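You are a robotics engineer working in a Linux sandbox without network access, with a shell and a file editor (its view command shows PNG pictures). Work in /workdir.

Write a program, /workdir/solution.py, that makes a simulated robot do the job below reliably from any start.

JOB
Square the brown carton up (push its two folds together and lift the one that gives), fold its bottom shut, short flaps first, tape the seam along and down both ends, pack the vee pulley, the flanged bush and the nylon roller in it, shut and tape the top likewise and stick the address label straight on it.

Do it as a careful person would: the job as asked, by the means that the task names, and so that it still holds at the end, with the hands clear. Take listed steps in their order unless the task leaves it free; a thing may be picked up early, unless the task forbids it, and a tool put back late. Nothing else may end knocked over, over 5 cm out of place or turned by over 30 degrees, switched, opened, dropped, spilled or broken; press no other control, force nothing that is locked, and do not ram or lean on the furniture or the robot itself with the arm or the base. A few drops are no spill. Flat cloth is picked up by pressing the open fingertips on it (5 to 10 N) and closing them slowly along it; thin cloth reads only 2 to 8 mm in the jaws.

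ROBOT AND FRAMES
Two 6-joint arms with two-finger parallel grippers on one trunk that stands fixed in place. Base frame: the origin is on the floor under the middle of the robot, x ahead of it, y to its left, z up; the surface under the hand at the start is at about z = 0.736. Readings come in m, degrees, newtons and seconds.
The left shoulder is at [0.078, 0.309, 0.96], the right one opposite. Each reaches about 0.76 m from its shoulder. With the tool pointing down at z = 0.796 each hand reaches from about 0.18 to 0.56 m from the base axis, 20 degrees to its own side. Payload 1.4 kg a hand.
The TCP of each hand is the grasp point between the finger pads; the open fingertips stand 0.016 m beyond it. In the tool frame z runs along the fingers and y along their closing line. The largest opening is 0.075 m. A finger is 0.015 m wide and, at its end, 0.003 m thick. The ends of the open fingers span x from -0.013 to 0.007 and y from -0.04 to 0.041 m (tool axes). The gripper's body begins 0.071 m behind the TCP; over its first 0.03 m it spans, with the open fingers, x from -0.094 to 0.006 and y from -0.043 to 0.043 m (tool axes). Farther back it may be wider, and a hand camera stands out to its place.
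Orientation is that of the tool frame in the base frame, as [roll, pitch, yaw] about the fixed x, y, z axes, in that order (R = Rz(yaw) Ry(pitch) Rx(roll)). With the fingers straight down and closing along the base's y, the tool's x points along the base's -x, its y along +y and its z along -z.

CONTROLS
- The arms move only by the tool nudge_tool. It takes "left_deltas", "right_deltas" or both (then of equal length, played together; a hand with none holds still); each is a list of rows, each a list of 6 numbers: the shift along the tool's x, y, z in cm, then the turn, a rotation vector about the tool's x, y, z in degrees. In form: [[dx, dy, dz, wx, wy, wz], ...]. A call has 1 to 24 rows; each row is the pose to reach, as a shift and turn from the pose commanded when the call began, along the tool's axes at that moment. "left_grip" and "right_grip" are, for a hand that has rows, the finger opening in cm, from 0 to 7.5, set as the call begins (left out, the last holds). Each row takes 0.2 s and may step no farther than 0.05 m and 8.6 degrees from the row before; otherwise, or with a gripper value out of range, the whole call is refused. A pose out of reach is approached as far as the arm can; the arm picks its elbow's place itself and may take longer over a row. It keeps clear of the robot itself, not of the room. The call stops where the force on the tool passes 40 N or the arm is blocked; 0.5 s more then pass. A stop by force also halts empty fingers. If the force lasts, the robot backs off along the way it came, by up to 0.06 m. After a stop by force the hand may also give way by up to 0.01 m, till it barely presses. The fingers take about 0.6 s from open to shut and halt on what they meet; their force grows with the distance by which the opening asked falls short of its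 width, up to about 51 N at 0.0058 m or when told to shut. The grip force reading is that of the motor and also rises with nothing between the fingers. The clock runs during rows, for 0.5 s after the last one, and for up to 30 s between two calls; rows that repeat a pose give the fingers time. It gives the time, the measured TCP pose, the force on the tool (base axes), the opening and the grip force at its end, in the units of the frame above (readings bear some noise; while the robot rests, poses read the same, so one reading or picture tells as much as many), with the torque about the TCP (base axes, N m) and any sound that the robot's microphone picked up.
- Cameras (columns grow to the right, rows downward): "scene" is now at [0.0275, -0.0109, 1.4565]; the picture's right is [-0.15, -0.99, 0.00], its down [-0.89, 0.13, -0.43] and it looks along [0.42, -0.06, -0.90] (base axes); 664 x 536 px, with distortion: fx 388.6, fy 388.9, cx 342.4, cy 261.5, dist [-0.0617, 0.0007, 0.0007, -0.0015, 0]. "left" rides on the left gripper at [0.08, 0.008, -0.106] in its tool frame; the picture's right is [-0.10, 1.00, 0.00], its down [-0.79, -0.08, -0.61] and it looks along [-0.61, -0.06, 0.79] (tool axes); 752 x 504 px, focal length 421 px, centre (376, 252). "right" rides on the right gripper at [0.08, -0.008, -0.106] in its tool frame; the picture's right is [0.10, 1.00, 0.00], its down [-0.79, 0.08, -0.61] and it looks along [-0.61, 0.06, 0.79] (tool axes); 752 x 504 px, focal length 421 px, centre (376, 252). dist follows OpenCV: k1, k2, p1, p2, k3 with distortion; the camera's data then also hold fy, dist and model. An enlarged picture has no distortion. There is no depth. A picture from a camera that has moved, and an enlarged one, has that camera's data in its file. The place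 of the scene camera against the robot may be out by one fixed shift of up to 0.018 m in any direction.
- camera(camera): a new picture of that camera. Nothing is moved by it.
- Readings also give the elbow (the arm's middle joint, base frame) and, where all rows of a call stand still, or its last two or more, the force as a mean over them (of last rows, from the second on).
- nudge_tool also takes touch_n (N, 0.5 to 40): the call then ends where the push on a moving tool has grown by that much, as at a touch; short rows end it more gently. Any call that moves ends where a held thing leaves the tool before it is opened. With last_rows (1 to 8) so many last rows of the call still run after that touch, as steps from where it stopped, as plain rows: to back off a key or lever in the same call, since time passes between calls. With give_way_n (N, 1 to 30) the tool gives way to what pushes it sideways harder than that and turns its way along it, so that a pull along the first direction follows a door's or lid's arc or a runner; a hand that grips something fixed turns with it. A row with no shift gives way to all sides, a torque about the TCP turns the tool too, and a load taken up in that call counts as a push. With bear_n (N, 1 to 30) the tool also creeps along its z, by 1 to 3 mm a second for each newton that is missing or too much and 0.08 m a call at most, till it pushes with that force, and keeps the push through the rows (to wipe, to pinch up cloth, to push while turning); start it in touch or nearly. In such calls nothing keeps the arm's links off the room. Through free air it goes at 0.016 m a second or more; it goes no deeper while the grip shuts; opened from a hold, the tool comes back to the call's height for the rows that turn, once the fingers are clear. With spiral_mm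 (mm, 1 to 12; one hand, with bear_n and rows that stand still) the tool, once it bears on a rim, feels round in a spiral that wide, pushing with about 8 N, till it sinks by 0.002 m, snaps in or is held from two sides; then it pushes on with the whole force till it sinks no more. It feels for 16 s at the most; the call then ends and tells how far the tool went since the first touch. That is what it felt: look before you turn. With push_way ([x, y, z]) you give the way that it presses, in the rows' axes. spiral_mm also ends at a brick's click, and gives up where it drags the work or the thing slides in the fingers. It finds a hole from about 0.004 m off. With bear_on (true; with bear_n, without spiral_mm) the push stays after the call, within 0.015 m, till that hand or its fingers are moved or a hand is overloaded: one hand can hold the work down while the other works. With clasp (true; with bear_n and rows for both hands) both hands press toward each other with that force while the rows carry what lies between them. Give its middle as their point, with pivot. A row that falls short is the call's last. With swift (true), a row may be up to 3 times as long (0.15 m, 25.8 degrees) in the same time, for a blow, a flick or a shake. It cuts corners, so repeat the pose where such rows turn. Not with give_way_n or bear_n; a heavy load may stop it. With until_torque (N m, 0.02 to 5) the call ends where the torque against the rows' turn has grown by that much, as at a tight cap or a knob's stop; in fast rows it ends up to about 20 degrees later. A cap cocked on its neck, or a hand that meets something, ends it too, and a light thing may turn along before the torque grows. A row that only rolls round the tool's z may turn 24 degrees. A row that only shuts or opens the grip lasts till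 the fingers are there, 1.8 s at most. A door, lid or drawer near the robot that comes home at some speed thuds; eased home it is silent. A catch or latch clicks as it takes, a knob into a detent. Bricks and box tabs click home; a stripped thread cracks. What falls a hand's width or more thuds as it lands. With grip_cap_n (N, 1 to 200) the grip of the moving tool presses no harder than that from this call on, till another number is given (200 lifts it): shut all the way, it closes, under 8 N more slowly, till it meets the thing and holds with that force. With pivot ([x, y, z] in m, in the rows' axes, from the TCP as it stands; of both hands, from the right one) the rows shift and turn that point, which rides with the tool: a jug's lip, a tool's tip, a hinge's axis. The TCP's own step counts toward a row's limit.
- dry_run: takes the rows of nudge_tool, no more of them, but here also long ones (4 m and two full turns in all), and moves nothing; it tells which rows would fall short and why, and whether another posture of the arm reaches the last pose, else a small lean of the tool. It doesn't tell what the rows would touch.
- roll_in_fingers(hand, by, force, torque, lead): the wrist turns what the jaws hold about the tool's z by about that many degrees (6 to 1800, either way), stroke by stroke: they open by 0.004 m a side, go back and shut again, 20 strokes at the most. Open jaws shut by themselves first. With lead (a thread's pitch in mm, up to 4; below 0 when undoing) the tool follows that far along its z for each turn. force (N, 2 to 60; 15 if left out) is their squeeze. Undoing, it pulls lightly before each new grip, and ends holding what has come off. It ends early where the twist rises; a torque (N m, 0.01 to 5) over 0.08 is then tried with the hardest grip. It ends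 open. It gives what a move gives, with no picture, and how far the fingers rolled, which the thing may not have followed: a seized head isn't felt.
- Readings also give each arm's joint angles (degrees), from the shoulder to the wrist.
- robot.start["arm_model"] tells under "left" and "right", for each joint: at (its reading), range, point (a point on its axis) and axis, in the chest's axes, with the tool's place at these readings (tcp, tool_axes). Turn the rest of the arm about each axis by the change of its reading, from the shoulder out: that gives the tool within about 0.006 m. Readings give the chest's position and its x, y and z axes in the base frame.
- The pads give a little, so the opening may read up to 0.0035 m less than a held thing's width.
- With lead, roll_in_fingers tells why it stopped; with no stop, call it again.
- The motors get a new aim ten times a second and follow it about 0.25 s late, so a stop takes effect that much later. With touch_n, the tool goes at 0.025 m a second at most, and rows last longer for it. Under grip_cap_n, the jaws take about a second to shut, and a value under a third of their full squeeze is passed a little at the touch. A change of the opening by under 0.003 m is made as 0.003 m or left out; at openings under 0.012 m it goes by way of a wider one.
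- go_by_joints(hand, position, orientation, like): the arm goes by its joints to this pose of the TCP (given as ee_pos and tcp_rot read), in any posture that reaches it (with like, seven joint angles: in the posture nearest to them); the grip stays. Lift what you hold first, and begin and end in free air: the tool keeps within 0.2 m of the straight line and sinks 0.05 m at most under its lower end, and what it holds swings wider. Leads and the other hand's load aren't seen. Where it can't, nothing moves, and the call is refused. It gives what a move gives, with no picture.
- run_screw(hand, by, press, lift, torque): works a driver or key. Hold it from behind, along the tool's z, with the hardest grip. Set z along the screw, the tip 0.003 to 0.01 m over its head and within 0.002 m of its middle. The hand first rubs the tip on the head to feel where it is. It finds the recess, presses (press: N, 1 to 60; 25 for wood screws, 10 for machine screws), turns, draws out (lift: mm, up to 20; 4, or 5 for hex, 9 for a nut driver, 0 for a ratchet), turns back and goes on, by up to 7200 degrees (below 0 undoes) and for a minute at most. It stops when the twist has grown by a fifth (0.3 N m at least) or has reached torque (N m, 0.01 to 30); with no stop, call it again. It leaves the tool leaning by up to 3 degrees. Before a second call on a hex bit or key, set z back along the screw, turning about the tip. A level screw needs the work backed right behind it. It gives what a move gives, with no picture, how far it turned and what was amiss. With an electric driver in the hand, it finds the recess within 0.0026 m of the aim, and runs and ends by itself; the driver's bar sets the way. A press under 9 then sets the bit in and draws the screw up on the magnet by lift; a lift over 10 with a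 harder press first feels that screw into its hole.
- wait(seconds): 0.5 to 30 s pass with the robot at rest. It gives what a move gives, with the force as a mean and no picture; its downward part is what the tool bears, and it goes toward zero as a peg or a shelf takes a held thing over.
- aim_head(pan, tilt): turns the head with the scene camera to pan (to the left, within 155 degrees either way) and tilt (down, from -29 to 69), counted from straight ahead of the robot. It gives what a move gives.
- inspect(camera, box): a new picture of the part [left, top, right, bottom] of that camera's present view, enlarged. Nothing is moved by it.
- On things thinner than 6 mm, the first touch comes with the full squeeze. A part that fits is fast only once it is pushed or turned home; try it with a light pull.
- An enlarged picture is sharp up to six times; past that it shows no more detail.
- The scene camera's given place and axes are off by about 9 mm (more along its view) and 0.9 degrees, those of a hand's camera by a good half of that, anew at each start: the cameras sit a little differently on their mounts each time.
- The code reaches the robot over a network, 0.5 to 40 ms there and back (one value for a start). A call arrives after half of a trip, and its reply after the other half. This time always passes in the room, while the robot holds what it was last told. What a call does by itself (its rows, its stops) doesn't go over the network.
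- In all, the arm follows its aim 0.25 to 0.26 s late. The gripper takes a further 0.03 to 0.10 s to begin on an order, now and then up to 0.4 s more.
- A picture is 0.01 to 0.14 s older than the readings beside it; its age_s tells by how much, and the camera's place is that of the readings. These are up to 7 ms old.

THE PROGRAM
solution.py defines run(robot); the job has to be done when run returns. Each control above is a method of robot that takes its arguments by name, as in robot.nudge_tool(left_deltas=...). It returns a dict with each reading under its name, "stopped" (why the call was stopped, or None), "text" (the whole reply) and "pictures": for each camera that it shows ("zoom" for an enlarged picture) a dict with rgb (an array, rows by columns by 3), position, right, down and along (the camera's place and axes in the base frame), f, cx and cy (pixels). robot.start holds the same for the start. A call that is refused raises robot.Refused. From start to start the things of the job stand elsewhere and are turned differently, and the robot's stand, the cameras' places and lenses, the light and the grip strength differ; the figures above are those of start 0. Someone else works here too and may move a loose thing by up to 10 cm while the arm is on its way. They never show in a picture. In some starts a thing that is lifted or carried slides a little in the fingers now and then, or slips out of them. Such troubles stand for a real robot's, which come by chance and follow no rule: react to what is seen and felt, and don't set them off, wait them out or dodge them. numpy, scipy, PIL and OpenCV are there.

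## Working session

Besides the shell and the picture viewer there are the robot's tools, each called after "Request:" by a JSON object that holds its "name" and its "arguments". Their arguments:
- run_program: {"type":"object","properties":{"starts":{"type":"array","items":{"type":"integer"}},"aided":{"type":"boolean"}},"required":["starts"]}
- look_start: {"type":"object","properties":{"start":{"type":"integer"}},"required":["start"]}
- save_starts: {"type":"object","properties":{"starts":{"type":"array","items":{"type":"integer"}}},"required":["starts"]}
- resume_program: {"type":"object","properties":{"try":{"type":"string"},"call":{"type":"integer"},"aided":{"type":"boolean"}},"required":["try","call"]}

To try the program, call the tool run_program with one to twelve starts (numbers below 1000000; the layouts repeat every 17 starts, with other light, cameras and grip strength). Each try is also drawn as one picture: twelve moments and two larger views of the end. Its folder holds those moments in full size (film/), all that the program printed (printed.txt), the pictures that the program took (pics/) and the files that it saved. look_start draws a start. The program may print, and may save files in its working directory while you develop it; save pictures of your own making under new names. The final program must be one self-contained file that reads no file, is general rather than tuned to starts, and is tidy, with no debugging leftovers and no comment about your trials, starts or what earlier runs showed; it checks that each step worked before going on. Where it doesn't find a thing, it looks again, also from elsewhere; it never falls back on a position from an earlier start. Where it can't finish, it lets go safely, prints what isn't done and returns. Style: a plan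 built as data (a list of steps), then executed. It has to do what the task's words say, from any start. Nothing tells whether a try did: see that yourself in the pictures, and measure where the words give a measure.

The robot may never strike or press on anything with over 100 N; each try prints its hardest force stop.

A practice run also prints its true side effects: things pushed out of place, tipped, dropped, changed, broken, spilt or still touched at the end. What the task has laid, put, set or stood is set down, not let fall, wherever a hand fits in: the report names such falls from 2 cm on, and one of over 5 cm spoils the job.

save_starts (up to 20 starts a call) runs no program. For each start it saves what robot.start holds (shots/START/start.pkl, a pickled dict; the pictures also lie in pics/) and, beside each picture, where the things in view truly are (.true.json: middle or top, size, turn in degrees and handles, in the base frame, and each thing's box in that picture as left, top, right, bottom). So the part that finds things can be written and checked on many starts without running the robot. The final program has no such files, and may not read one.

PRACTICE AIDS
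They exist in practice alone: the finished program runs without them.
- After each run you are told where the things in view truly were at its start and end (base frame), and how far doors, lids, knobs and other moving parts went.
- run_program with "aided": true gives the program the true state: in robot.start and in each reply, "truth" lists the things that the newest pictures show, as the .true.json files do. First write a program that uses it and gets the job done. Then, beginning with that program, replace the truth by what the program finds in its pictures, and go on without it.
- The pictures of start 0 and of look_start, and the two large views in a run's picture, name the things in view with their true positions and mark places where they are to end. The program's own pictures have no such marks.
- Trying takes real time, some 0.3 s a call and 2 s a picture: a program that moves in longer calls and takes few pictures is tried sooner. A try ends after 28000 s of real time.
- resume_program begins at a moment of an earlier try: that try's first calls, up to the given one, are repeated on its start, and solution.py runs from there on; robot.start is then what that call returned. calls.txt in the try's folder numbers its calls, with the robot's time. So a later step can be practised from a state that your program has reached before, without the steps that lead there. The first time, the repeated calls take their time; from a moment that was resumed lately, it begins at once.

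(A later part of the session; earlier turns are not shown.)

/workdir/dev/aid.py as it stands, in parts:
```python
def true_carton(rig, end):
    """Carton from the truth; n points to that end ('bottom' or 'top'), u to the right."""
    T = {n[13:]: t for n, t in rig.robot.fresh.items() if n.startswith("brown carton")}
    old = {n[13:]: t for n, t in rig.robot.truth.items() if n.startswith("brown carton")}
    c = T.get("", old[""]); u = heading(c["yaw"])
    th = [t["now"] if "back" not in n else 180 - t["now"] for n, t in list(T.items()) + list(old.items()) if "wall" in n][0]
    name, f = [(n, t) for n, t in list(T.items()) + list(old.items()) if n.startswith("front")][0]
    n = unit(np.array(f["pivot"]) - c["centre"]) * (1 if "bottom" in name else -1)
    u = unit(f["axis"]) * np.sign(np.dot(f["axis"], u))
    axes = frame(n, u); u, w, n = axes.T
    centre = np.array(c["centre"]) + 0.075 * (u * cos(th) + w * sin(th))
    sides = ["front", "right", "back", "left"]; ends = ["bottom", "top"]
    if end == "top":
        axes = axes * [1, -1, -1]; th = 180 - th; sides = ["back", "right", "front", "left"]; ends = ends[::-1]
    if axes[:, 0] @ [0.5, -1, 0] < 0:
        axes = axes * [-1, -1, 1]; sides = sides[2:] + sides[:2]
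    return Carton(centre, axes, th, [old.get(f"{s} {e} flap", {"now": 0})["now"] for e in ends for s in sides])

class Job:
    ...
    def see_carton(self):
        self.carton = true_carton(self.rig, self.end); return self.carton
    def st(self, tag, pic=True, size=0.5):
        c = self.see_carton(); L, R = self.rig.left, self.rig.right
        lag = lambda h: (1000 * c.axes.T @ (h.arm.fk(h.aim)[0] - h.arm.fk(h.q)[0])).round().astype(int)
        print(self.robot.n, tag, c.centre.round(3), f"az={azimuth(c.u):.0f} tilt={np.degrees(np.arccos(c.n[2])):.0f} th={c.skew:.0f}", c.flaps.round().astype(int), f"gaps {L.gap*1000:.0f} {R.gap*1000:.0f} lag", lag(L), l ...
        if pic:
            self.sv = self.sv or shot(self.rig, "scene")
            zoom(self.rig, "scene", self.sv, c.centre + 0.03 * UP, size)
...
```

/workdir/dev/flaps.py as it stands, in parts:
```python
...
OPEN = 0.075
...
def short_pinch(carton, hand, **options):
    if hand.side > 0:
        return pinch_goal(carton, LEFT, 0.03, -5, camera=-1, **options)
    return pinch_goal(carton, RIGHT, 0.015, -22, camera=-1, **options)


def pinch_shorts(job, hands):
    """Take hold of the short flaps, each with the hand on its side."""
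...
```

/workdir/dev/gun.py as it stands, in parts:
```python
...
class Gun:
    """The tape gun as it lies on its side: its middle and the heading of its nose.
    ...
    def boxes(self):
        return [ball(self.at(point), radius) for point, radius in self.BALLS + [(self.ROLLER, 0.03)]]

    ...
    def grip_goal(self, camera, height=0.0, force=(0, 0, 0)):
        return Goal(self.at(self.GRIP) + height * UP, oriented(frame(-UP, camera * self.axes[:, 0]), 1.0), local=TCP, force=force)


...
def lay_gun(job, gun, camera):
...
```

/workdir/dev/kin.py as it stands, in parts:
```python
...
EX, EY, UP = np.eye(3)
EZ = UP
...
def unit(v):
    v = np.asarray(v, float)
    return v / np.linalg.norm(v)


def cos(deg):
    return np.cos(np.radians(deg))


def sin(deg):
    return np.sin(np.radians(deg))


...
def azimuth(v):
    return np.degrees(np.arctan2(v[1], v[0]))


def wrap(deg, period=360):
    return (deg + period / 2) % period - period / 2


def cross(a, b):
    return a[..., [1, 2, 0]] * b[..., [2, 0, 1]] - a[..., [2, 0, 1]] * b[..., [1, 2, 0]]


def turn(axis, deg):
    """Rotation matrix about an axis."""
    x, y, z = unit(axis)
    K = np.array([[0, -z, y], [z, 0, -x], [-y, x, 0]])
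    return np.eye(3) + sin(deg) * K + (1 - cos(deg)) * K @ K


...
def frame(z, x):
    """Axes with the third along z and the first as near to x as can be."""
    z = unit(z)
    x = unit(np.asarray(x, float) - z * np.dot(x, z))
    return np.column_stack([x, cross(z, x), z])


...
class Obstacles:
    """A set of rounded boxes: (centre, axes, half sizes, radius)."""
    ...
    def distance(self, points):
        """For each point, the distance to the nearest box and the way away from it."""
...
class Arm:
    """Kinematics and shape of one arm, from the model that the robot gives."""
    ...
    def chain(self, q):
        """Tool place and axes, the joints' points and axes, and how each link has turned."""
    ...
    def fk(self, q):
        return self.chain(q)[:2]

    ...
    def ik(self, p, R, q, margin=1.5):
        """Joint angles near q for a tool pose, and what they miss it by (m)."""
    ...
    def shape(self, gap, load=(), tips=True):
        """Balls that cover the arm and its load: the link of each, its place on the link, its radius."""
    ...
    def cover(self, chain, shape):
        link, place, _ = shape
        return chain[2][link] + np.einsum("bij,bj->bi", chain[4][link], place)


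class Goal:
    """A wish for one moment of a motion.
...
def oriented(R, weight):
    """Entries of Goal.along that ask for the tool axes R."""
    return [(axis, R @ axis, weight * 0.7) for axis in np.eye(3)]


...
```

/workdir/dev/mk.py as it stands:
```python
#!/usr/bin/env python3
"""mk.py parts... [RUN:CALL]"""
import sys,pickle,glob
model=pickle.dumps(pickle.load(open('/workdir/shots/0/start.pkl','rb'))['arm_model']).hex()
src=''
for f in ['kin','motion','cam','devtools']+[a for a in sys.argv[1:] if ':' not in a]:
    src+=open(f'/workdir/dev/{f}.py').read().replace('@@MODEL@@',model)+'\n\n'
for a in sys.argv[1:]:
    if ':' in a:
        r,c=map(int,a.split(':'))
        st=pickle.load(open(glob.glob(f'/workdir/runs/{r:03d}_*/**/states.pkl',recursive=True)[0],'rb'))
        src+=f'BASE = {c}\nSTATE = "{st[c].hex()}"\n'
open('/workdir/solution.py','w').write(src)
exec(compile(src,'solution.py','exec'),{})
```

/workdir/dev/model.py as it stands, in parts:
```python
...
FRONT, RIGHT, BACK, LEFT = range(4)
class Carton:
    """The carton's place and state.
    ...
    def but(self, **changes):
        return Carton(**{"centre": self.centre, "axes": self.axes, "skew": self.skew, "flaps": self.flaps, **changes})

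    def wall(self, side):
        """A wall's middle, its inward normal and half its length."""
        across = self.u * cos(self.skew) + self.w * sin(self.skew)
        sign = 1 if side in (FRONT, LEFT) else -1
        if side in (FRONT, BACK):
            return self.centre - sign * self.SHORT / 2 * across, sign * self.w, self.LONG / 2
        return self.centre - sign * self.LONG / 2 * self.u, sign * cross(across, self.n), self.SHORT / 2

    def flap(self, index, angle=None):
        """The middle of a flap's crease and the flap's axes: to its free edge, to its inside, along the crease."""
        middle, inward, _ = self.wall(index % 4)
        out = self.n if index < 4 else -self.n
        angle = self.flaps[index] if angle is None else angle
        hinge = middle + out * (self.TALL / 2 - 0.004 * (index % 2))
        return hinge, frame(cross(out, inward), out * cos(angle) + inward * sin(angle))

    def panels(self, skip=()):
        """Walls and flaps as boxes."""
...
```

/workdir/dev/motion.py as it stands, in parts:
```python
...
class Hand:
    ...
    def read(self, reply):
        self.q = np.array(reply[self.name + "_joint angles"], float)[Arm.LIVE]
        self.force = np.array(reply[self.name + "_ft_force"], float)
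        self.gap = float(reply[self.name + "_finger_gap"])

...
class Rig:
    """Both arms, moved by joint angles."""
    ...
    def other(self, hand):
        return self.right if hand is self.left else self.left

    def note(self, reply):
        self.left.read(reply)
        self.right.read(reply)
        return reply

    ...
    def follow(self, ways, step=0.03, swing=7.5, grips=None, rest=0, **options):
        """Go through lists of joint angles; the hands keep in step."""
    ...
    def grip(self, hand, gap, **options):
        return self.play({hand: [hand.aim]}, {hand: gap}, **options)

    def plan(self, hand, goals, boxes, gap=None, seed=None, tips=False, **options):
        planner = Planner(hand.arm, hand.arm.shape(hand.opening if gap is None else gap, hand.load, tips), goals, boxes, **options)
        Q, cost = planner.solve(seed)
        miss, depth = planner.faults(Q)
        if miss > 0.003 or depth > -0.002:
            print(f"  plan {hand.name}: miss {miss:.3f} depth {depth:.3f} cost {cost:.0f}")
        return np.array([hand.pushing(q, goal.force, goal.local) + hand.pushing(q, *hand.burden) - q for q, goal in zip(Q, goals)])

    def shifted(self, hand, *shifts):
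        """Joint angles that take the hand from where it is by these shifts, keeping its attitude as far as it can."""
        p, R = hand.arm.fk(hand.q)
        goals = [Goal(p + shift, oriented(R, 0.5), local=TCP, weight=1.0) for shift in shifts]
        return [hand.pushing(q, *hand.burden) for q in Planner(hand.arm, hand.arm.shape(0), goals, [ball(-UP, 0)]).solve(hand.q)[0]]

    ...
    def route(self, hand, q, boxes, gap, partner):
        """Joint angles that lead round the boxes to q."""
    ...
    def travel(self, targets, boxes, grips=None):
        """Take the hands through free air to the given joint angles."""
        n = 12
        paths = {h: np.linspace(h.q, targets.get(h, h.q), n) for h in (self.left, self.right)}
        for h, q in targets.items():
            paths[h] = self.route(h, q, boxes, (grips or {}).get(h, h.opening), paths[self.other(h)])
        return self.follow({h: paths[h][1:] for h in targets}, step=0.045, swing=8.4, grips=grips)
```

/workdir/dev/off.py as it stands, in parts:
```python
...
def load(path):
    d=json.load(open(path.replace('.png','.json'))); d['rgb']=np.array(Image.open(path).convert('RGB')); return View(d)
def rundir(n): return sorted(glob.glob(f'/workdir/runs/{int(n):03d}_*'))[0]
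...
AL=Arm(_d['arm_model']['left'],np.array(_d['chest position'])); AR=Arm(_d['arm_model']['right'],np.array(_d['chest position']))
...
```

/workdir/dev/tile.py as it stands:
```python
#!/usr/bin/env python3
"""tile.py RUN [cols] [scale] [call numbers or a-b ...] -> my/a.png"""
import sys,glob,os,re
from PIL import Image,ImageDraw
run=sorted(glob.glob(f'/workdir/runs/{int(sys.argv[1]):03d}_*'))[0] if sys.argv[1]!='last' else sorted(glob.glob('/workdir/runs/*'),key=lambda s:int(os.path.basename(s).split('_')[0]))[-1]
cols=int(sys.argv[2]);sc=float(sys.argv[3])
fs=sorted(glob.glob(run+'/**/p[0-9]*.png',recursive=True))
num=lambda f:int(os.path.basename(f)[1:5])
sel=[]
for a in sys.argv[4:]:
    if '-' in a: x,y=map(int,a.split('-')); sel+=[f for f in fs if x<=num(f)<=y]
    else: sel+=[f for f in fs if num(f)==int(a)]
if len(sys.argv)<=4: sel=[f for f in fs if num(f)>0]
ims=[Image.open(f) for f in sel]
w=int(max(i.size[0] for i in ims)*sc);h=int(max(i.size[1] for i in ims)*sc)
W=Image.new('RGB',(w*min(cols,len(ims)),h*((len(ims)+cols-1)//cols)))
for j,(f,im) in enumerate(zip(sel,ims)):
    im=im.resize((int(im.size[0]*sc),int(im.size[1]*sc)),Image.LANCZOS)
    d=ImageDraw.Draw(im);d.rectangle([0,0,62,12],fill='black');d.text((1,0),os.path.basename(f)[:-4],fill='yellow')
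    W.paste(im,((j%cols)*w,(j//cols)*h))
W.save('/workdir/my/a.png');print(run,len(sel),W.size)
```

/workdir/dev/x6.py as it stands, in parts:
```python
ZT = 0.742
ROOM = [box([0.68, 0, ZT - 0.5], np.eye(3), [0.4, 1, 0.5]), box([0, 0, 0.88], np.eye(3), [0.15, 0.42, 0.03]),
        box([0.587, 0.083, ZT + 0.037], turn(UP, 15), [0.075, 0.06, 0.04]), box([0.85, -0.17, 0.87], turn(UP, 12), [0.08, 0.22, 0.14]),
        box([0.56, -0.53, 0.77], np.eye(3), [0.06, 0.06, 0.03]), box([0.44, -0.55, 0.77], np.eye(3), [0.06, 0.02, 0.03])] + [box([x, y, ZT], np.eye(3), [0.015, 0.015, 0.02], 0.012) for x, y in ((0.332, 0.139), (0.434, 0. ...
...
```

```bash
cd /workdir
cat > dev/turnover.py <<'E'
def tip_over(job, place, seam):
    """Clasp the carton by its long walls and roll it a quarter turn away from the robot."""
    rig, carton = job.rig, job.see_carton()
    hands = rig.left, rig.right
    level = frame(UP, cross(carton.w, UP))
    swing = wrap(seam - azimuth(level[:, 0]))

    def rolled(share, clear):
        axes = turn(UP, share * swing) @ turn(carton.w, 90 * share) @ carton.axes
        moved = carton.but(centre=carton.centre + share * (place - carton.centre), axes=axes)
        return moved.but(centre=moved.centre + (job.table + clear - moved.corners()[:, 2].min()) * UP)

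    def at(hand, share, clear, squeeze, out=0.0):
        moved = rolled(share, clear)
        ahead = turn(UP, share * swing) @ level @ [cos(15 + 80 * share), 0, -sin(15 + 80 * share)]
        inward = -hand.side * moved.w
        tool = frame(ahead * cos(38) + inward * sin(38), cross(moved.w, ahead))
        return Goal(moved.centre - (carton.SHORT / 2 + 0.003 + out) * inward, oriented(tool, 0.3), force=squeeze * inward)

    stages = [(0, 0, 0, 0.035), (0, 0, 0), (0, 0, 7), (0, 0.012, 7)] + [(share, 0.012, 7) for share in (0.25, 0.5, 0.75, 1)]
    stages += [(1, -0.004, 7), (1, 0, 0), (1, 0.005, 0, 0.035)]
    ways = {h: rig.plan(h, [at(h, *stage) for stage in stages], job.room, gap=0) for h in hands}
    rig.travel({h: way[0] for h, way in ways.items()}, job.room + carton.panels(), grips={h: 0 for h in hands})
    rig.follow({h: way[1:3] for h, way in ways.items()}, step=0.01); job.st("clasped", False)
    rig.follow({h: way[3:6] for h, way in ways.items()}, step=0.015, swing=4); job.st("half")
    rig.follow({h: way[6:9] for h, way in ways.items()}, step=0.015, swing=4); job.st("down", False)
    rig.follow({h: way[9:] for h, way in ways.items()}, step=0.01); job.st("free")
E
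python3 - <<'E'
s=open('/workdir/dev/model.py').read()
s+='''
    def corners(self):
        signs = np.array([[x, y, z] for x in (-1, 1) for y in (-1, 1) for z in (-1, 1)])
        return np.vstack([middle + (signs * half) @ axes.T for middle, axes, half, _ in self.panels()])
'''
open('/workdir/dev/model.py','w').write(s)
s=open('/workdir/dev/aid.py').read()
s=s.replace('''    u = unit(f["axis"]) * np.sign(np.dot(f["axis"], u))
''','''    u = unit(f["axis"]) * AXSIGN[name.split()[1]]
''')
s=s.replace("    if axes[:, 0] @ [0.5, -1, 0] < 0:","    if (axes[:, 0] @ [0.5, -1, 0] if abs(axes[2, 0]) < 0.3 else axes[:, 1] @ [0.3, 1, 0]) < 0:")
open('/workdir/dev/aid.py','w').write("AXSIGN = {}\n"+s)
import pickle,numpy as np
log=pickle.load(open('/workdir/runs/040_start6/log.pkl','rb'))
for t in log[-1][3]['truth']:
    if 'front' in t['name'] or t['name']=='brown carton': print(t)
E
cat dev/e25.py
```

```text
{'name': 'brown carton', 'centre': [0.388, -0.177, 0.866], 'size': [0.21, 0.096, 0.004], 'yaw': -42.0, 'tilt': 90, 'foot_top_z': [0.818, 0.914]}
{'name': 'brown carton front bottom flap', 'centre': [0.414, -0.149, 0.914], 'handles': [[0.408, -0.104, 0.913]], 'moves': 'turns', 'axis': [-0.74, 0.67, 0.0], 'pivot': [0.388, -0.177, 0.914], 'now': 90.6, 'shut_open': [90.0, 0.0]}
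{'name': 'brown carton front top flap', 'centre': [0.389, -0.177, 0.78], 'handles': [[0.389, -0.176, 0.75]], 'moves': 'turns', 'axis': [0.74, -0.67, 0.0], 'pivot': [0.388, -0.177, 0.818], 'now': 1.5, 'shut_open': [90.0, 0.0]}
def main(robot):
    job = Job(robot); rig = job.rig; L, R = rig.left, rig.right
    c = job.see_carton(); job.gun = Gun([0.6, -0.523, ZT], 4)
    ready_gun(job); take_gun(job, 1)
    job.room = ROOM[:4] + ROOM[6:]
    rig.follow({R: rig.shifted(R, 0.05 * UP, 0.15 * UP)}, step=0.02)
    goals = [roller_goal(c, 0.105, -0.045, 90, -15, off=0.04), roller_goal(c, 0.105, -0.045, 90, -15), roller_goal(c, 0.105, 0, 45, -10), roller_goal(c, 0.02, 0, 0, 0), roller_goal(c, -0.105, 0, 0, 40), roller_goal(c, -0.105, -0.05, -90, 65)]
    Q = rig.plan(R, goals, job.room); print(Q.round())
    rig.travel({R: Q[0]}, job.room + c.panels())
    job.st("ready", size=0.7)
    print(R.place(Gun.in_hand(Gun.ROLLER)) - goals[0].point, robot.truth.get("red tape gun"))
```

```bash
cd /workdir && python3 - <<'E'
s=open('/workdir/dev/aid.py').read()
a=s.index('    c = T.get("", old[""])'); b=s.index('    sides = ["front"')
s=s[:a]+'''    th = [t["now"] if "back" not in n else 180 - t["now"] for n, t in list(T.items()) + list(old.items()) if "wall" in n][0]
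    model, names, P = Carton(np.zeros(3), np.eye(3), th), ["front", "right", "back", "left"], []
    for n, t in T.items():
        w = (n or "front wall").split()
        if w[-1] == "wall": P.append((model.wall(names.index(w[0]))[0], t["centre"]))
        if w[-1] == "flap": P.append((model.flap(names.index(w[0]) + 4 * (w[1] == "top"))[0], t["pivot"]))
    A, B = (np.array(x) for x in zip(*P))
    axes = Rot.align_vectors(B - B.mean(0), A - A.mean(0))[0].as_matrix(); centre = B.mean(0) - axes @ A.mean(0)
    if np.abs(A @ axes.T + centre - B).max() > 0.008: print("truth misfit", np.abs(A @ axes.T + centre - B).max())
'''+s[b:]
open('/workdir/dev/aid.py','w').write(s.replace("AXSIGN = {}\n",""))
E
cat > dev/e28.py <<'E'
def main(robot):
    job = Job(robot); rig = job.rig; L, R = rig.left, rig.right
    c = job.see_carton(); job.room = ROOM[:4] + ROOM[6:]
    rig.follow({R: rig.shifted(R, -0.015 * c.u + 0.04 * UP, 0.11 * UP - 0.03 * c.w)}, step=0.02)
    gun = Gun([0.6, -0.523, ZT], 4); grip = gun.at(Gun.GRIP * [1, 1, 0])
    yaw = azimuth(R.arm.point[0] - grip) - 105
    gun = Gun(grip - turn(UP, yaw) @ (Gun.GRIP * [1, 1, 0]), yaw)
    rig.travel({R: rig.plan(R, [gun.grip_goal(1, 0.1)], job.room)[0]}, job.room + c.panels())
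    lay_gun(job, gun, 1)
    job.room = job.room + gun.boxes()
    rig.follow({L: rig.shifted(L, 0.005 * UP, 0.05 * UP + 0.03 * c.w)}, step=0.015); job.st("free", size=0.35)
    tip_over(job, np.array([0.44, -0.07, ZT]), -15)
    tip_over(job, np.array([0.43, -0.09, ZT]), -30)
E
python3 dev/mk.py model x6 aid flaps gun turnover e28 40:140
```

```text
(no output)
```

Request:
{"name": "resume_program", "arguments": {"try": "040_start6", "call": 140, "aided": true}}

```text
start 6: the program ran to its end; ended at 397 s after 24 calls; force stops 0; side effects: none; picture: runs/041_start6/film.png
truly, at the start (base frame, m): brown carton middle [0.444, -0.187, 0.744], turned -96.0 degrees; vee pulley middle [0.332, 0.139, 0.756], turned -128.0 degrees; brown carton inside top [0.403, -0.182, 0.82], turned -96.0 degrees; flanged bush middle [0.434, 0.184, 0.757], turned 146.0 degrees; nylon roller middle [0.451, 0.069, 0.758], turned -34.0 degrees; address label middle [0.555, 0.074, 0.817], turned -75.0 degrees; top nut middle [0.378, 0.557, 0.749], turned 94.0 degrees; brown carton left bottom flap middle [0.366, -0.148, 0.75], turned to 0.0 degrees (shut 90.0, open 0.0); brown carton front bottom flap middle [0.359, -0.178, 0.744], turned to 0.0 degrees (shut 90.0, open 0.0); die spring middle [0.485, 0.524, 0.767], turned -86.0 degrees; brown carton left wall middle [0.448, -0.157, 0.75], turned to 2.0 degrees (shut 90.0, open 0.0); brown carton back bottom flap middle [0.343, -0.327, 0.753], turned to 0.0 degrees (shut 90.0, open 0.0); brown carton back wall middle [0.429, -0.336, 0.753], turned to 178.0 degrees (shut 90.0, open 0.0); strip guide middle [0.343, 0.71, 0.747], turned -80.0 degrees; backing plate middle [0.468, 0.643, 0.752], turned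 -89.0 degrees; brown carton left top flap middle [0.53, -0.165, 0.75], turned to 0.0 degrees (shut 90.0, open 0.0)
truly, at the end (base frame, m): brown carton middle [0.405, -0.164, 0.85], turned 61.0 degrees; vee pulley middle [0.332, 0.139, 0.756], turned -128.0 degrees; flanged bush middle [0.434, 0.184, 0.757], turned 146.0 degrees; nylon roller middle [0.452, 0.07, 0.758], turned -34.0 degrees; address label middle [0.555, 0.075, 0.817], turned -75.0 degrees; brown carton back wall middle [0.48, -0.03, 0.851], turned to 92.6 degrees (shut 90.0, open 0.0); brown carton back top flap middle [0.405, 0.012, 0.851], turned to 0.5 degrees (shut 90.0, open 0.0); brown carton front top flap middle [0.329, -0.123, 0.85], turned to -1.4 degrees (shut 90.0, open 0.0); brown carton back bottom flap middle [0.503, -0.087, 0.849], turned to 90.7 degrees (shut 90.0, open 0.0); brown carton front bottom flap middle [0.465, -0.154, 0.852], turned to 90.6 degrees (shut 90.0, open 0.0); brown carton right bottom flap middle [0.475, -0.11, 0.781], turned to 104.5 degrees (shut 90.0, open 0.0); label feeder middle [0.587, 0.083, 0.779], turned -75.0 degrees; brown carton right wall middle [0.445, -0.093, 0.744], turned to 87.4 degrees (shut 90.0, open 0.0); brown carton right top flap middle [0.373, -0.053, 0.744], turned to 1.2 degrees (shut 90.0, open 0.0); brown carton left bottom flap middle [0.471, -0.118, 0.92], turned to 103.7 degrees (shut 90.0, open 0.0); brown carton left wall middle [0.44, -0.101, 0.957], turned to 87.4 degrees (shut 90.0, open 0.0)
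truly, parts that move: brown carton left bottom flap turns from 90 (shut) to 0 (open) degrees: 0 at the start, 0 to 104.8 on the way, 103.7 at the end; brown carton front bottom flap turns from 90 (shut) to 0 (open) degrees: 0 at the start, 0 to 90.7 on the way, 90.6 at the end; brown carton left wall turns from 90 (shut) to 0 (open) degrees: 2 at the start, 2 to 87.4 on the way, 87.4 at the end; brown carton back bottom flap turns from 90 (shut) to 0 (open) degrees: 0 at the start, 0 to 90.8 on the way, 90.7 at the end; brown carton back wall turns from 90 (shut) to 0 (open) degrees: 178 at the start, 92.6 to 178 on the way, 92.6 at the end; brown carton left top flap turns from 90 (shut) to 0 (open) degrees: 0 at the start, -0.7 to 0 on the way, -0.7 at the end; brown carton right bottom flap turns from 90 (shut) to 0 (open) degrees: 106.1 at the start, 104.5 to 106.2 on the way, 104.5 at the end; brown carton right wall turns from 90 (shut) to 0 (open) degrees: 87.3 at the start, 87.3 to 87.4 on the way, 87.4 at the end
148 free [ 0.441 -0.123  0.866] az=-42 tilt=0 th=87 [ 91 106  91 105   2   0   0  -1] gaps 0 75 lag [2 4 9] [1 1 9]
152 clasped [ 0.441 -0.124  0.866] az=-41 tilt=0 th=87 [ 91 106  91 105   1   1   0  -1] gaps 0 0 lag [-14 -42   1] [-14  35  24]
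153 half [ 0.438 -0.103  0.919] az=-25 tilt=32 th=87 [ 91 106  91 104   1   1   0  -1] gaps 0 0 lag [ -9 -32  -3] [-16  31  27]
155 down [ 0.448 -0.078  0.85 ] az=77 tilt=90 th=87 [ 91 105  91 104  -2   1   0  -1] gaps 0 0 lag [ -3 -27  -8] [-16  27   6]
156 free [ 0.449 -0.077  0.851] az=78 tilt=90 th=87 [ 91 105  91 104  -2   1   0  -1] gaps 0 0 lag [-6  1  1] [-5 -1 -3]
159 clasped [ 0.45  -0.078  0.85 ] az=78 tilt=90 th=87 [ 91 105  91 104  -2   1   0  -1] gaps 0 0 lag [ -7 -31 -13] [-15  28  -7]
160 half [ 0.436 -0.092  0.86 ] az=58 tilt=88 th=87 [ 91 105  91 104  -2   1   0  -1] gaps 0 0 lag [ -8 -25  -7] [-31  35   3]
162 down [ 0.444 -0.096  0.85 ] az=61 tilt=90 th=87 [ 91 104  91 104  -1   1   0  -1] gaps 0 0 lag [  3 -41 -12] [-9 21  4]
163 free [ 0.443 -0.097  0.85 ] az=59 tilt=90 th=87 [ 91 104  91 104  -1   1   0  -1] gaps 0 0 lag [-2  2  0] [-5 -1 -1]
```

```bash
cd /workdir && python3 dev/tile.py last 3 0.7
```

```text
/workdir/runs/041_start6 6 (1392, 750)
```

View /workdir/my/a.png

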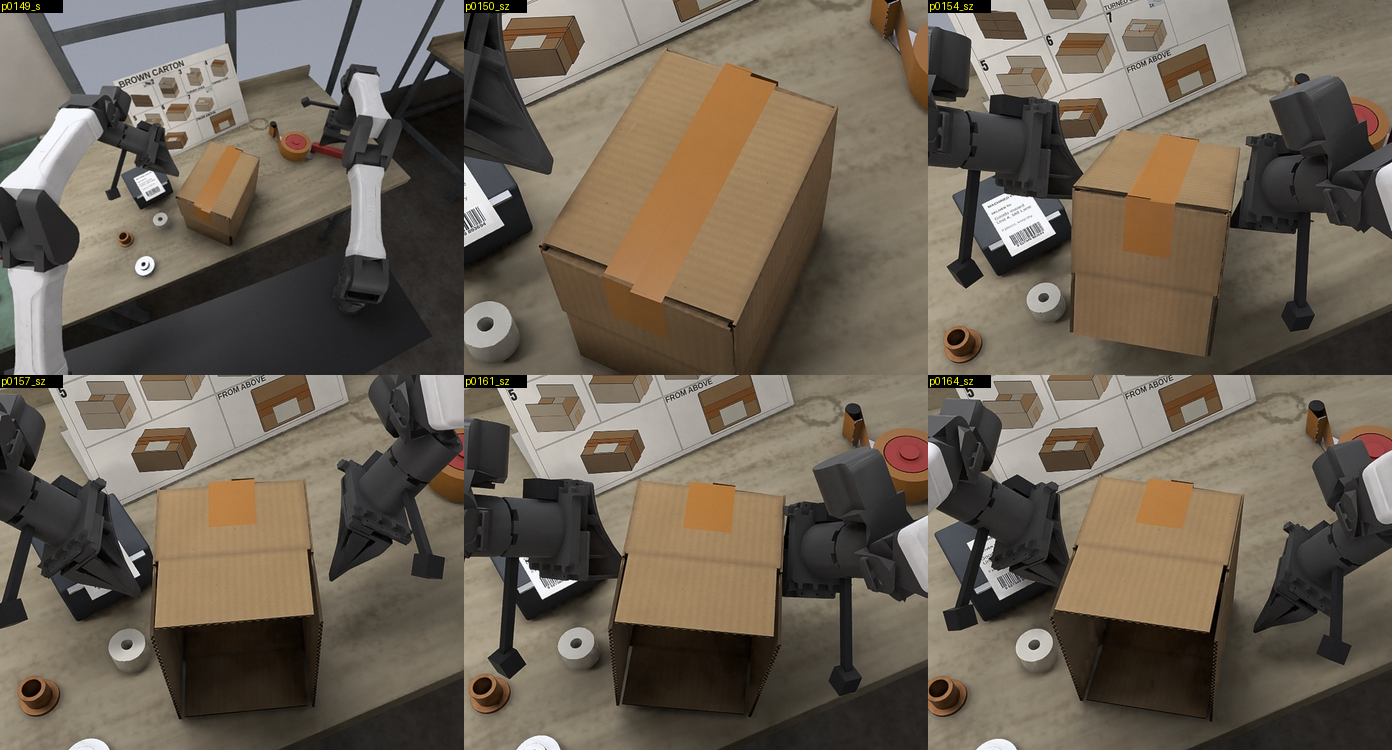

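```bash
cd /workdir && python3 - <<'E'
s=open('/workdir/dev/turnover.py').read()
s=s.replace("Goal(moved.centre - (carton","Goal(moved.centre + moved.axes @ spot - (carton")
s=s.replace("    def rolled(","    spot = -0.012 * EZ - 0.025 * level[:, 0] @ carton.axes\n\n    def rolled(")
s=s.replace("(0, 0.012, 7)] + [(share, 0.012, 7)","(0, 0.025, 7)] + [(share, 0.025, 7)")
open('/workdir/dev/turnover.py','w').write(s)
E
cat > dev/e29.py <<'E'
def main(robot):
    job = Job(robot); rig = job.rig; L, R = rig.left, rig.right
    job.room = ROOM[:4] + ROOM[6:] + Gun([0.585, -0.49, ZT], 45).boxes()
    tip_over(job, np.array([0.43, -0.09, ZT]), -30)
    job.end = "top"
    pinch_shorts(job, (L, R)); job.st("pinched", False)
    c = job.see_carton()
    way = rig.plan(L, [short_pinch(c, L, angle=a, force=-2 * UP) for a in (0, -20, -40, -60, -80)], job.room, seed=L.q); print(way.round())
    rig.follow({L: way[:3]}, step=0.012, swing=5); job.st("40", False)
    rig.follow({L: way[3:]}, step=0.012, swing=5); job.st("80")
    rig.note(robot.wait(seconds=5))
    rig.follow({L: way[3:1:-1]}, step=0.012, swing=5); job.st("40", False)
    rig.grip(L, 0.04); job.st("free")
E
python3 dev/mk.py model x6 aid flaps gun turnover e29 41:156
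```

```text
(no output)
```

Request:
{"name": "resume_program", "arguments": {"try": "041_start6", "call": 156, "aided": true}}

```text
start 6: the program crashed; ended at 411 s after 14 calls; force stops 0; side effects: pk carton front top is still touched; pk carton back top is still touched; picture: runs/042_start6/film.png
truly, at the start (base frame, m): brown carton middle [0.444, -0.187, 0.744], turned -96.0 degrees; vee pulley middle [0.332, 0.139, 0.756], turned -128.0 degrees; brown carton inside top [0.403, -0.182, 0.82], turned -96.0 degrees; flanged bush middle [0.434, 0.184, 0.757], turned 146.0 degrees; nylon roller middle [0.451, 0.069, 0.758], turned -34.0 degrees; address label middle [0.555, 0.074, 0.817], turned -75.0 degrees; top nut middle [0.378, 0.557, 0.749], turned 94.0 degrees; brown carton left bottom flap middle [0.366, -0.148, 0.75], turned to 0.0 degrees (shut 90.0, open 0.0); brown carton front bottom flap middle [0.359, -0.178, 0.744], turned to 0.0 degrees (shut 90.0, open 0.0); die spring middle [0.485, 0.524, 0.767], turned -86.0 degrees; brown carton left wall middle [0.448, -0.157, 0.75], turned to 2.0 degrees (shut 90.0, open 0.0); brown carton back bottom flap middle [0.343, -0.327, 0.753], turned to 0.0 degrees (shut 90.0, open 0.0); brown carton back wall middle [0.429, -0.336, 0.753], turned to 178.0 degrees (shut 90.0, open 0.0); strip guide middle [0.343, 0.71, 0.747], turned -80.0 degrees; backing plate middle [0.468, 0.643, 0.752], turned -89.0 degrees; brown carton left top flap middle [0.53, -0.165, 0.75], turned to 0.0 degrees (shut 90.0, open 0.0)
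truly, at the end (base frame, m): brown carton middle [0.531, -0.247, 0.792], turned -117.0 degrees; vee pulley middle [0.332, 0.139, 0.756], turned -128.0 degrees; brown carton inside top [0.463, -0.212, 0.75], turned -117.0 degrees; flanged bush middle [0.434, 0.184, 0.757], turned 146.0 degrees; nylon roller middle [0.452, 0.07, 0.758], turned -34.0 degrees; address label middle [0.555, 0.075, 0.817], turned -75.0 degrees; brown carton front top flap middle [0.527, -0.245, 0.878], turned to 6.8 degrees (shut 90.0, open 0.0); brown carton left top flap middle [0.51, -0.121, 0.874], turned to 1.3 degrees (shut 90.0, open 0.0); brown carton back top flap middle [0.394, -0.183, 0.879], turned to 2.8 degrees (shut 90.0, open 0.0); brown carton left wall middle [0.511, -0.12, 0.792], turned to 87.4 degrees (shut 90.0, open 0.0); brown carton back wall middle [0.392, -0.183, 0.792], turned to 92.6 degrees (shut 90.0, open 0.0); brown carton left bottom flap middle [0.495, -0.154, 0.757], turned to 103.6 degrees (shut 90.0, open 0.0); brown carton front bottom flap middle [0.497, -0.23, 0.744], turned to 90.6 degrees (shut 90.0, open 0.0); brown carton back bottom flap middle [0.426, -0.201, 0.745], turned to 90.7 degrees (shut 90.0, open 0.0); brown carton right top flap middle [0.413, -0.309, 0.875], turned to 0.9 degrees (shut 90.0, open 0.0); brown carton right bottom flap middle [0.428, -0.277, 0.757], turned to 103.9 degrees (shut 90.0, open 0.0)
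truly, parts that move: brown carton left bottom flap turns from 90 (shut) to 0 (open) degrees: 0 at the start, 0 to 104.8 on the way, 103.6 at the end; brown carton front bottom flap turns from 90 (shut) to 0 (open) degrees: 0 at the start, 0 to 90.6 on the way, 90.6 at the end; brown carton left wall turns from 90 (shut) to 0 (open) degrees: 2 at the start, 2 to 87.4 on the way, 87.4 at the end; brown carton back bottom flap turns from 90 (shut) to 0 (open) degrees: 0 at the start, 0 to 90.7 on the way, 90.7 at the end; brown carton back wall turns from 90 (shut) to 0 (open) degrees: 178 at the start, 92.6 to 178 on the way, 92.6 at the end; brown carton left top flap turns from 90 (shut) to 0 (open) degrees: 0 at the start, -0.7 to 1.3 on the way, 1.3 at the end; brown carton right bottom flap turns from 90 (shut) to 0 (open) degrees: 106.2 at the start, 103.9 to 106.2 on the way, 103.9 at the end; brown carton back top flap turns from 90 (shut) to 0 (open) degrees: 0.5 at the start, -0.1 to 3.3 on the way, 2.8 at the end
158 clasped [ 0.448 -0.077  0.851] az=79 tilt=90 th=87 [ 91 105  91 104  -2   0   0  -1] gaps 0 0 lag [ -7 -28 -14] [-18  28  -7]
159 half [ 0.43  -0.084  0.871] az=158 tilt=149 th=87 [ 91 104  91 104   1   0   0  -1] gaps 0 0 lag [ 11 -23  -9] [-24  33 -25]
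162 down [ 0.436 -0.097  0.796] az=-28 tilt=177 th=87 [ 91 104  91 104   0  -1   1   1] gaps 0 0 lag [-13  33   0] [ 14 -27 -17]
solution.py:680: RuntimeWarning: invalid value encountered in arccos
  print(self.robot.n, tag, c.centre.round(3), f"az={azimuth(c.u):.0f} tilt={np.degrees(np.arccos(c.n[2])):.0f} th={c.skew:.0f}", c.flaps.round().astype(int), f"gaps {L.gap*1000:.0f} {R.gap*1000:.0f} lag", lag(L), lag(R))
163 free [ 0.434 -0.097  0.792] az=-28 tilt=nan th=87 [ 91 104  91 104   0  -1   1   1] gaps 0 0 lag [ 0 -4 -2] [-2  2 -4]
167 pinched [ 0.424 -0.194  0.797] az=-116 tilt=4 th=93 [  0   1   4   0  91 104  91 104] gaps 0 3 lag [ 0  0 -3] [  4  -5 -18]
[[  47.   73.   14.   77.   89. -115.]
 [  40.   71.   18.   77.   74. -115.]
 [  30.   46.   85.   13.   42. -114.]
 [  23.   59.   87.  -21.   12. -113.]
 [  23.   58.   89.  -16.   17. -113.]]
  [168] nudge_tool stopped=None {'left hand out of reach, approached as far as the arm can': 'row 15 (row 15: the arm would meet the other arm; short by 0.008 m and 3.0 degrees)'}
Traceback (most recent call last):
  File "solution.py", line 565, in run
    main(spy)
    ~~~~^^^^^
  File "solution.py", line 939, in main
    rig.follow({L: way[:3]}, step=0.012, swing=5); job.st("40", False)
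    ~~~~~~~~~~^^^^^^^^^^^^^^^^^^^^^^^^^^^^^^^^^^^
  File "solution.py", line 397, in follow
    return self.play({h: t + t[-1:] * rest for h, t in tracks.items()}, grips, **options)
           ~~~~~~~~~^^^^^^^^^^^^^^^^^^^^^^^^^^^^^^^^^^^^^^^^^^^^^^^^^^^^^^^^^^^^^^^^^^^^^
  File "solution.py", line 365, in play
    reply = self.note(self.robot.nudge_tool(**args))
                      ~~~~~~~~~~~~~~~~~~~~~^^^^^^^^
  File "solution.py", line 514, in call
    r = getattr(self._r, name)(**kw)
Refused: row 1 steps farther than a row can; nothing moved
```

```bash
cd /workdir && python3 dev/tile.py last 3 0.6
```

```text
/workdir/runs/042_start6 3 (1194, 321)
```

View /workdir/my/a.png

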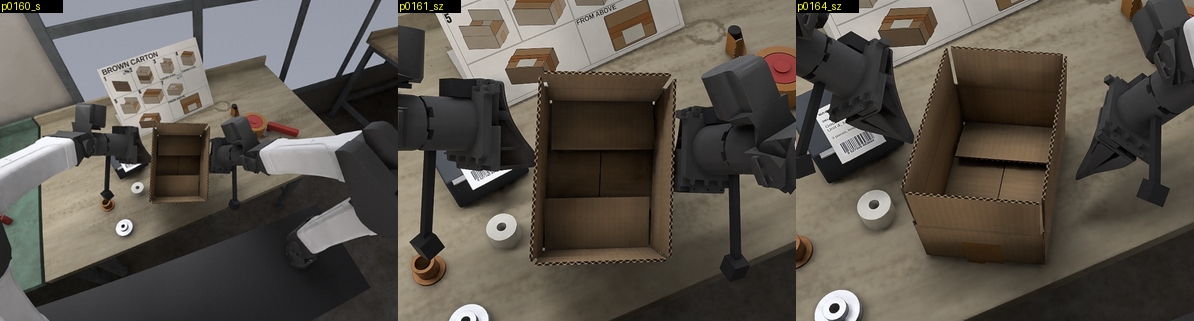

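```bash
cd /workdir; cat > /tmp/c.py <<'E'
exec(open('/workdir/dev/off.py').read())
log=pickle.load(open(rundir(sys.argv[1])+'/log.pkl','rb'))
for k,name,kw,r in log:
    if name in('nudge_tool','go_by_joints','wait') and k>=int(sys.argv[2]):
        ql=np.array(r['left_joint angles'])[Arm.LIVE]; qr=np.array(r['right_joint angles'])[Arm.LIVE]
        c=[t for t in r['truth'] if t['name']=='brown carton']
        print(k,len(kw.get('left_deltas',kw.get('right_deltas',[]))),ql.round(),AL.fk(ql)[0].round(3),qr.round(),AR.fk(qr)[0].round(3),c and (c[0]['centre'],c[0]['yaw']))
E
python3 /tmp/c.py 42 163
```

```text
163 8 [23. 78. 16. 80. 53.  1.] [0.486 0.011 0.852] [ -3.  19. 129.  16.  54.  34.] [ 0.371 -0.197  0.839] ([0.402, -0.167, 0.792], 152.0)
165 23 [ 50.  42.  55.  80.  84. -64.] [ 0.36  -0.02   0.939] [ 13.  39.  60.  66.  72. -49.] [ 0.513 -0.178  0.944] ([0.478, -0.216, 0.792], -157.0)
166 4 [ 51.  42.  64.  72.  85. -64.] [ 0.355 -0.023  0.903] [ 14.  41.  64.  58.  73. -48.] [ 0.53  -0.161  0.914] ([0.489, -0.209, 0.792], -153.0)
167 1 [ 51.  42.  64.  72.  85. -64.] [ 0.355 -0.022  0.899] [ 14.  41.  64.  58.  72. -48.] [ 0.528 -0.16   0.913] ([0.494, -0.224, 0.791], -116.0)
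168 24 [  48.   66.   24.   84.   87. -102.] [ 0.445 -0.079  0.889] [ 13.  41.  64.  53.  77. -49.] [ 0.555 -0.178  0.915] ([0.532, -0.249, 0.793], -118.0)
169 0 [  48.   67.   22.   86.   87. -102.] [ 0.441 -0.076  0.885] [ 13.  41.  64.  53.  77. -49.] [ 0.554 -0.177  0.914] ([0.531, -0.247, 0.792], -117.0)
```

```bash
cd /workdir && cat > dev/fake.py <<'E'
exec(open('/workdir/dev/off.py').read())
import time
class FakeRobot:
    class Refused(Exception): pass
    def __init__(self, run=None, call=None):
        self.start = dict(_d)
        if run:
            self.start.update([r for k, n, kw, r in pickle.load(open(rundir(run) + '/log.pkl', 'rb')) if k == call][0])
            self.fresh = self.truth = {t['name']: t for t in self.start.get('truth', [])}
def parts(*names):
    for f in names: exec(open(f'/workdir/dev/{f}.py').read(), globals())
def clearance(hand, Q, boxes, gap):
    sh = hand.arm.shape(gap, hand.load); O = Obstacles(boxes)
    F = np.vstack([np.linspace(a, b, 6) for a, b in zip(Q, Q[1:])])
    return np.array([(O.distance(hand.arm.cover(hand.arm.chain(q), sh))[0] - sh[2]).min() for q in F]).reshape(-1, 6).min(1)
E
cat > /tmp/c2.py <<'E'
exec(open('/workdir/dev/fake.py').read()); parts('model','x6','aid','flaps','gun')
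rig=Rig(FakeRobot(42,163)); c=true_carton(rig,'top')
for h in (rig.left,rig.right):
    way=rig.plan(h,[short_pinch(c,h,back=b) for b in (0.05,0)],ROOM,gap=OPEN)
    t=time.time(); Q=rig.route(h,way[0],ROOM+c.panels(),OPEN,[rig.other(h).q]*12); print(time.time()-t)
    print(clearance(h,Q,c.panels(),OPEN).round(3))
E
python3 /tmp/c2.py
```

```text
0.7132523059844971
[ 0.001 -0.001  0.025  0.025  0.025  0.025  0.025  0.008  0.024  0.027  0.033]
0.7146384716033936
[-0.001  0.024 -0.006  0.025  0.025  0.025  0.022  0.024  0.025  0.03   0.034]
```

```bash
cd /workdir && ls runs | tr '\n' ' '; cat > /tmp/fr.py <<'E'
exec(open('/workdir/dev/off.py').read())
D={}
for d in sorted(glob.glob('/workdir/runs/*')):
    try: log=pickle.load(open(d+'/log.pkl','rb')); st={k:pickle.loads(v) for k,v in pickle.load(open(d+'/states.pkl','rb')).items()}
    except Exception as e: continue
    for k,name,kw,r in log:
        if name!='nudge_tool' or r['stopped'] or any('reach' in x for x in r): continue
        for i,(h,A) in enumerate([('left',AL),('right',AR)]):
            if h+'_deltas' in kw and k in st and k-1 in st and len(kw[h+'_deltas'])>=10:
                rows=np.array(kw[h+'_deltas'])
                if np.abs(np.diff(rows[:,:3],axis=0)).max()<1.6: continue
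                q=np.array(r[h+'_joint angles'])[Arm.LIVE]; a=st[k-1][i][0]; p0,R0=A.fk(a); Q=[a]
                for row in rows: Q.append(A.ik(p0+R0@row[:3]/100,R0@Rot.from_rotvec(np.radians(row[3:])).as_matrix(),Q[-1])[0])
                off=np.zeros(6)
                for dq in np.diff(Q,axis=0): off=np.clip(off+dq/np.array([.4,.9,.6,.5,.5,.4]),-1,1)
                if q[2]>35: D.setdefault(d.split('_')[-1]+h,[]).append((off,st[k][i][0]-q,q))
for key,L in D.items():
    O,E,Q=(np.array(x) for x in zip(*L)); print(key,len(L))
    for j in range(6):
        A=np.c_[O[:,j],np.ones(len(O))]; s=least_squares(lambda x:A@x-E[:,j],[0,0],loss='soft_l1',f_scale=0.2).x
        print('  ',j,s.round(2),np.median(np.abs(A@s-E[:,j])).round(2))
E
python3 /tmp/fr.py
```

```text
002_start0 003_start0 004_start0 005_start0 006_start0 007_start0 008_start0 009_start0 010_start6 011_start6 012_start6 013_start6 014_start6 015_start6 016_start6 017_start6 018_start6 019_start6 020_start6 021_start6 022_start6 023_start6 024_start6 025_start6 026_start6 027_start6 028_start6 029_start6 030_start6 031_start6 032_start6 033_start6 034_start6 035_start6 036_start6 037_start6 038_start6 039_start6 040_start6 041_start6 042_start6 start6right 14
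   0 [0.19 0.06] 0.14
   1 [0.63 0.07] 0.28
   2 [ 0.94 -0.53] 0.3
   3 [ 0.78 -0.06] 0.27
   4 [ 0.43 -0.11] 0.21
   5 [0.55 0.27] 0.24
start6left 15
   0 [ 0.18 -0.11] 0.2
   1 [ 0.74 -0.16] 0.25
   2 [0.39 0.26] 0.14
   3 [ 0.74 -0.27] 0.3
   4 [ 0.62 -0.16] 0.14
   5 [0.5  0.01] 0.09
```

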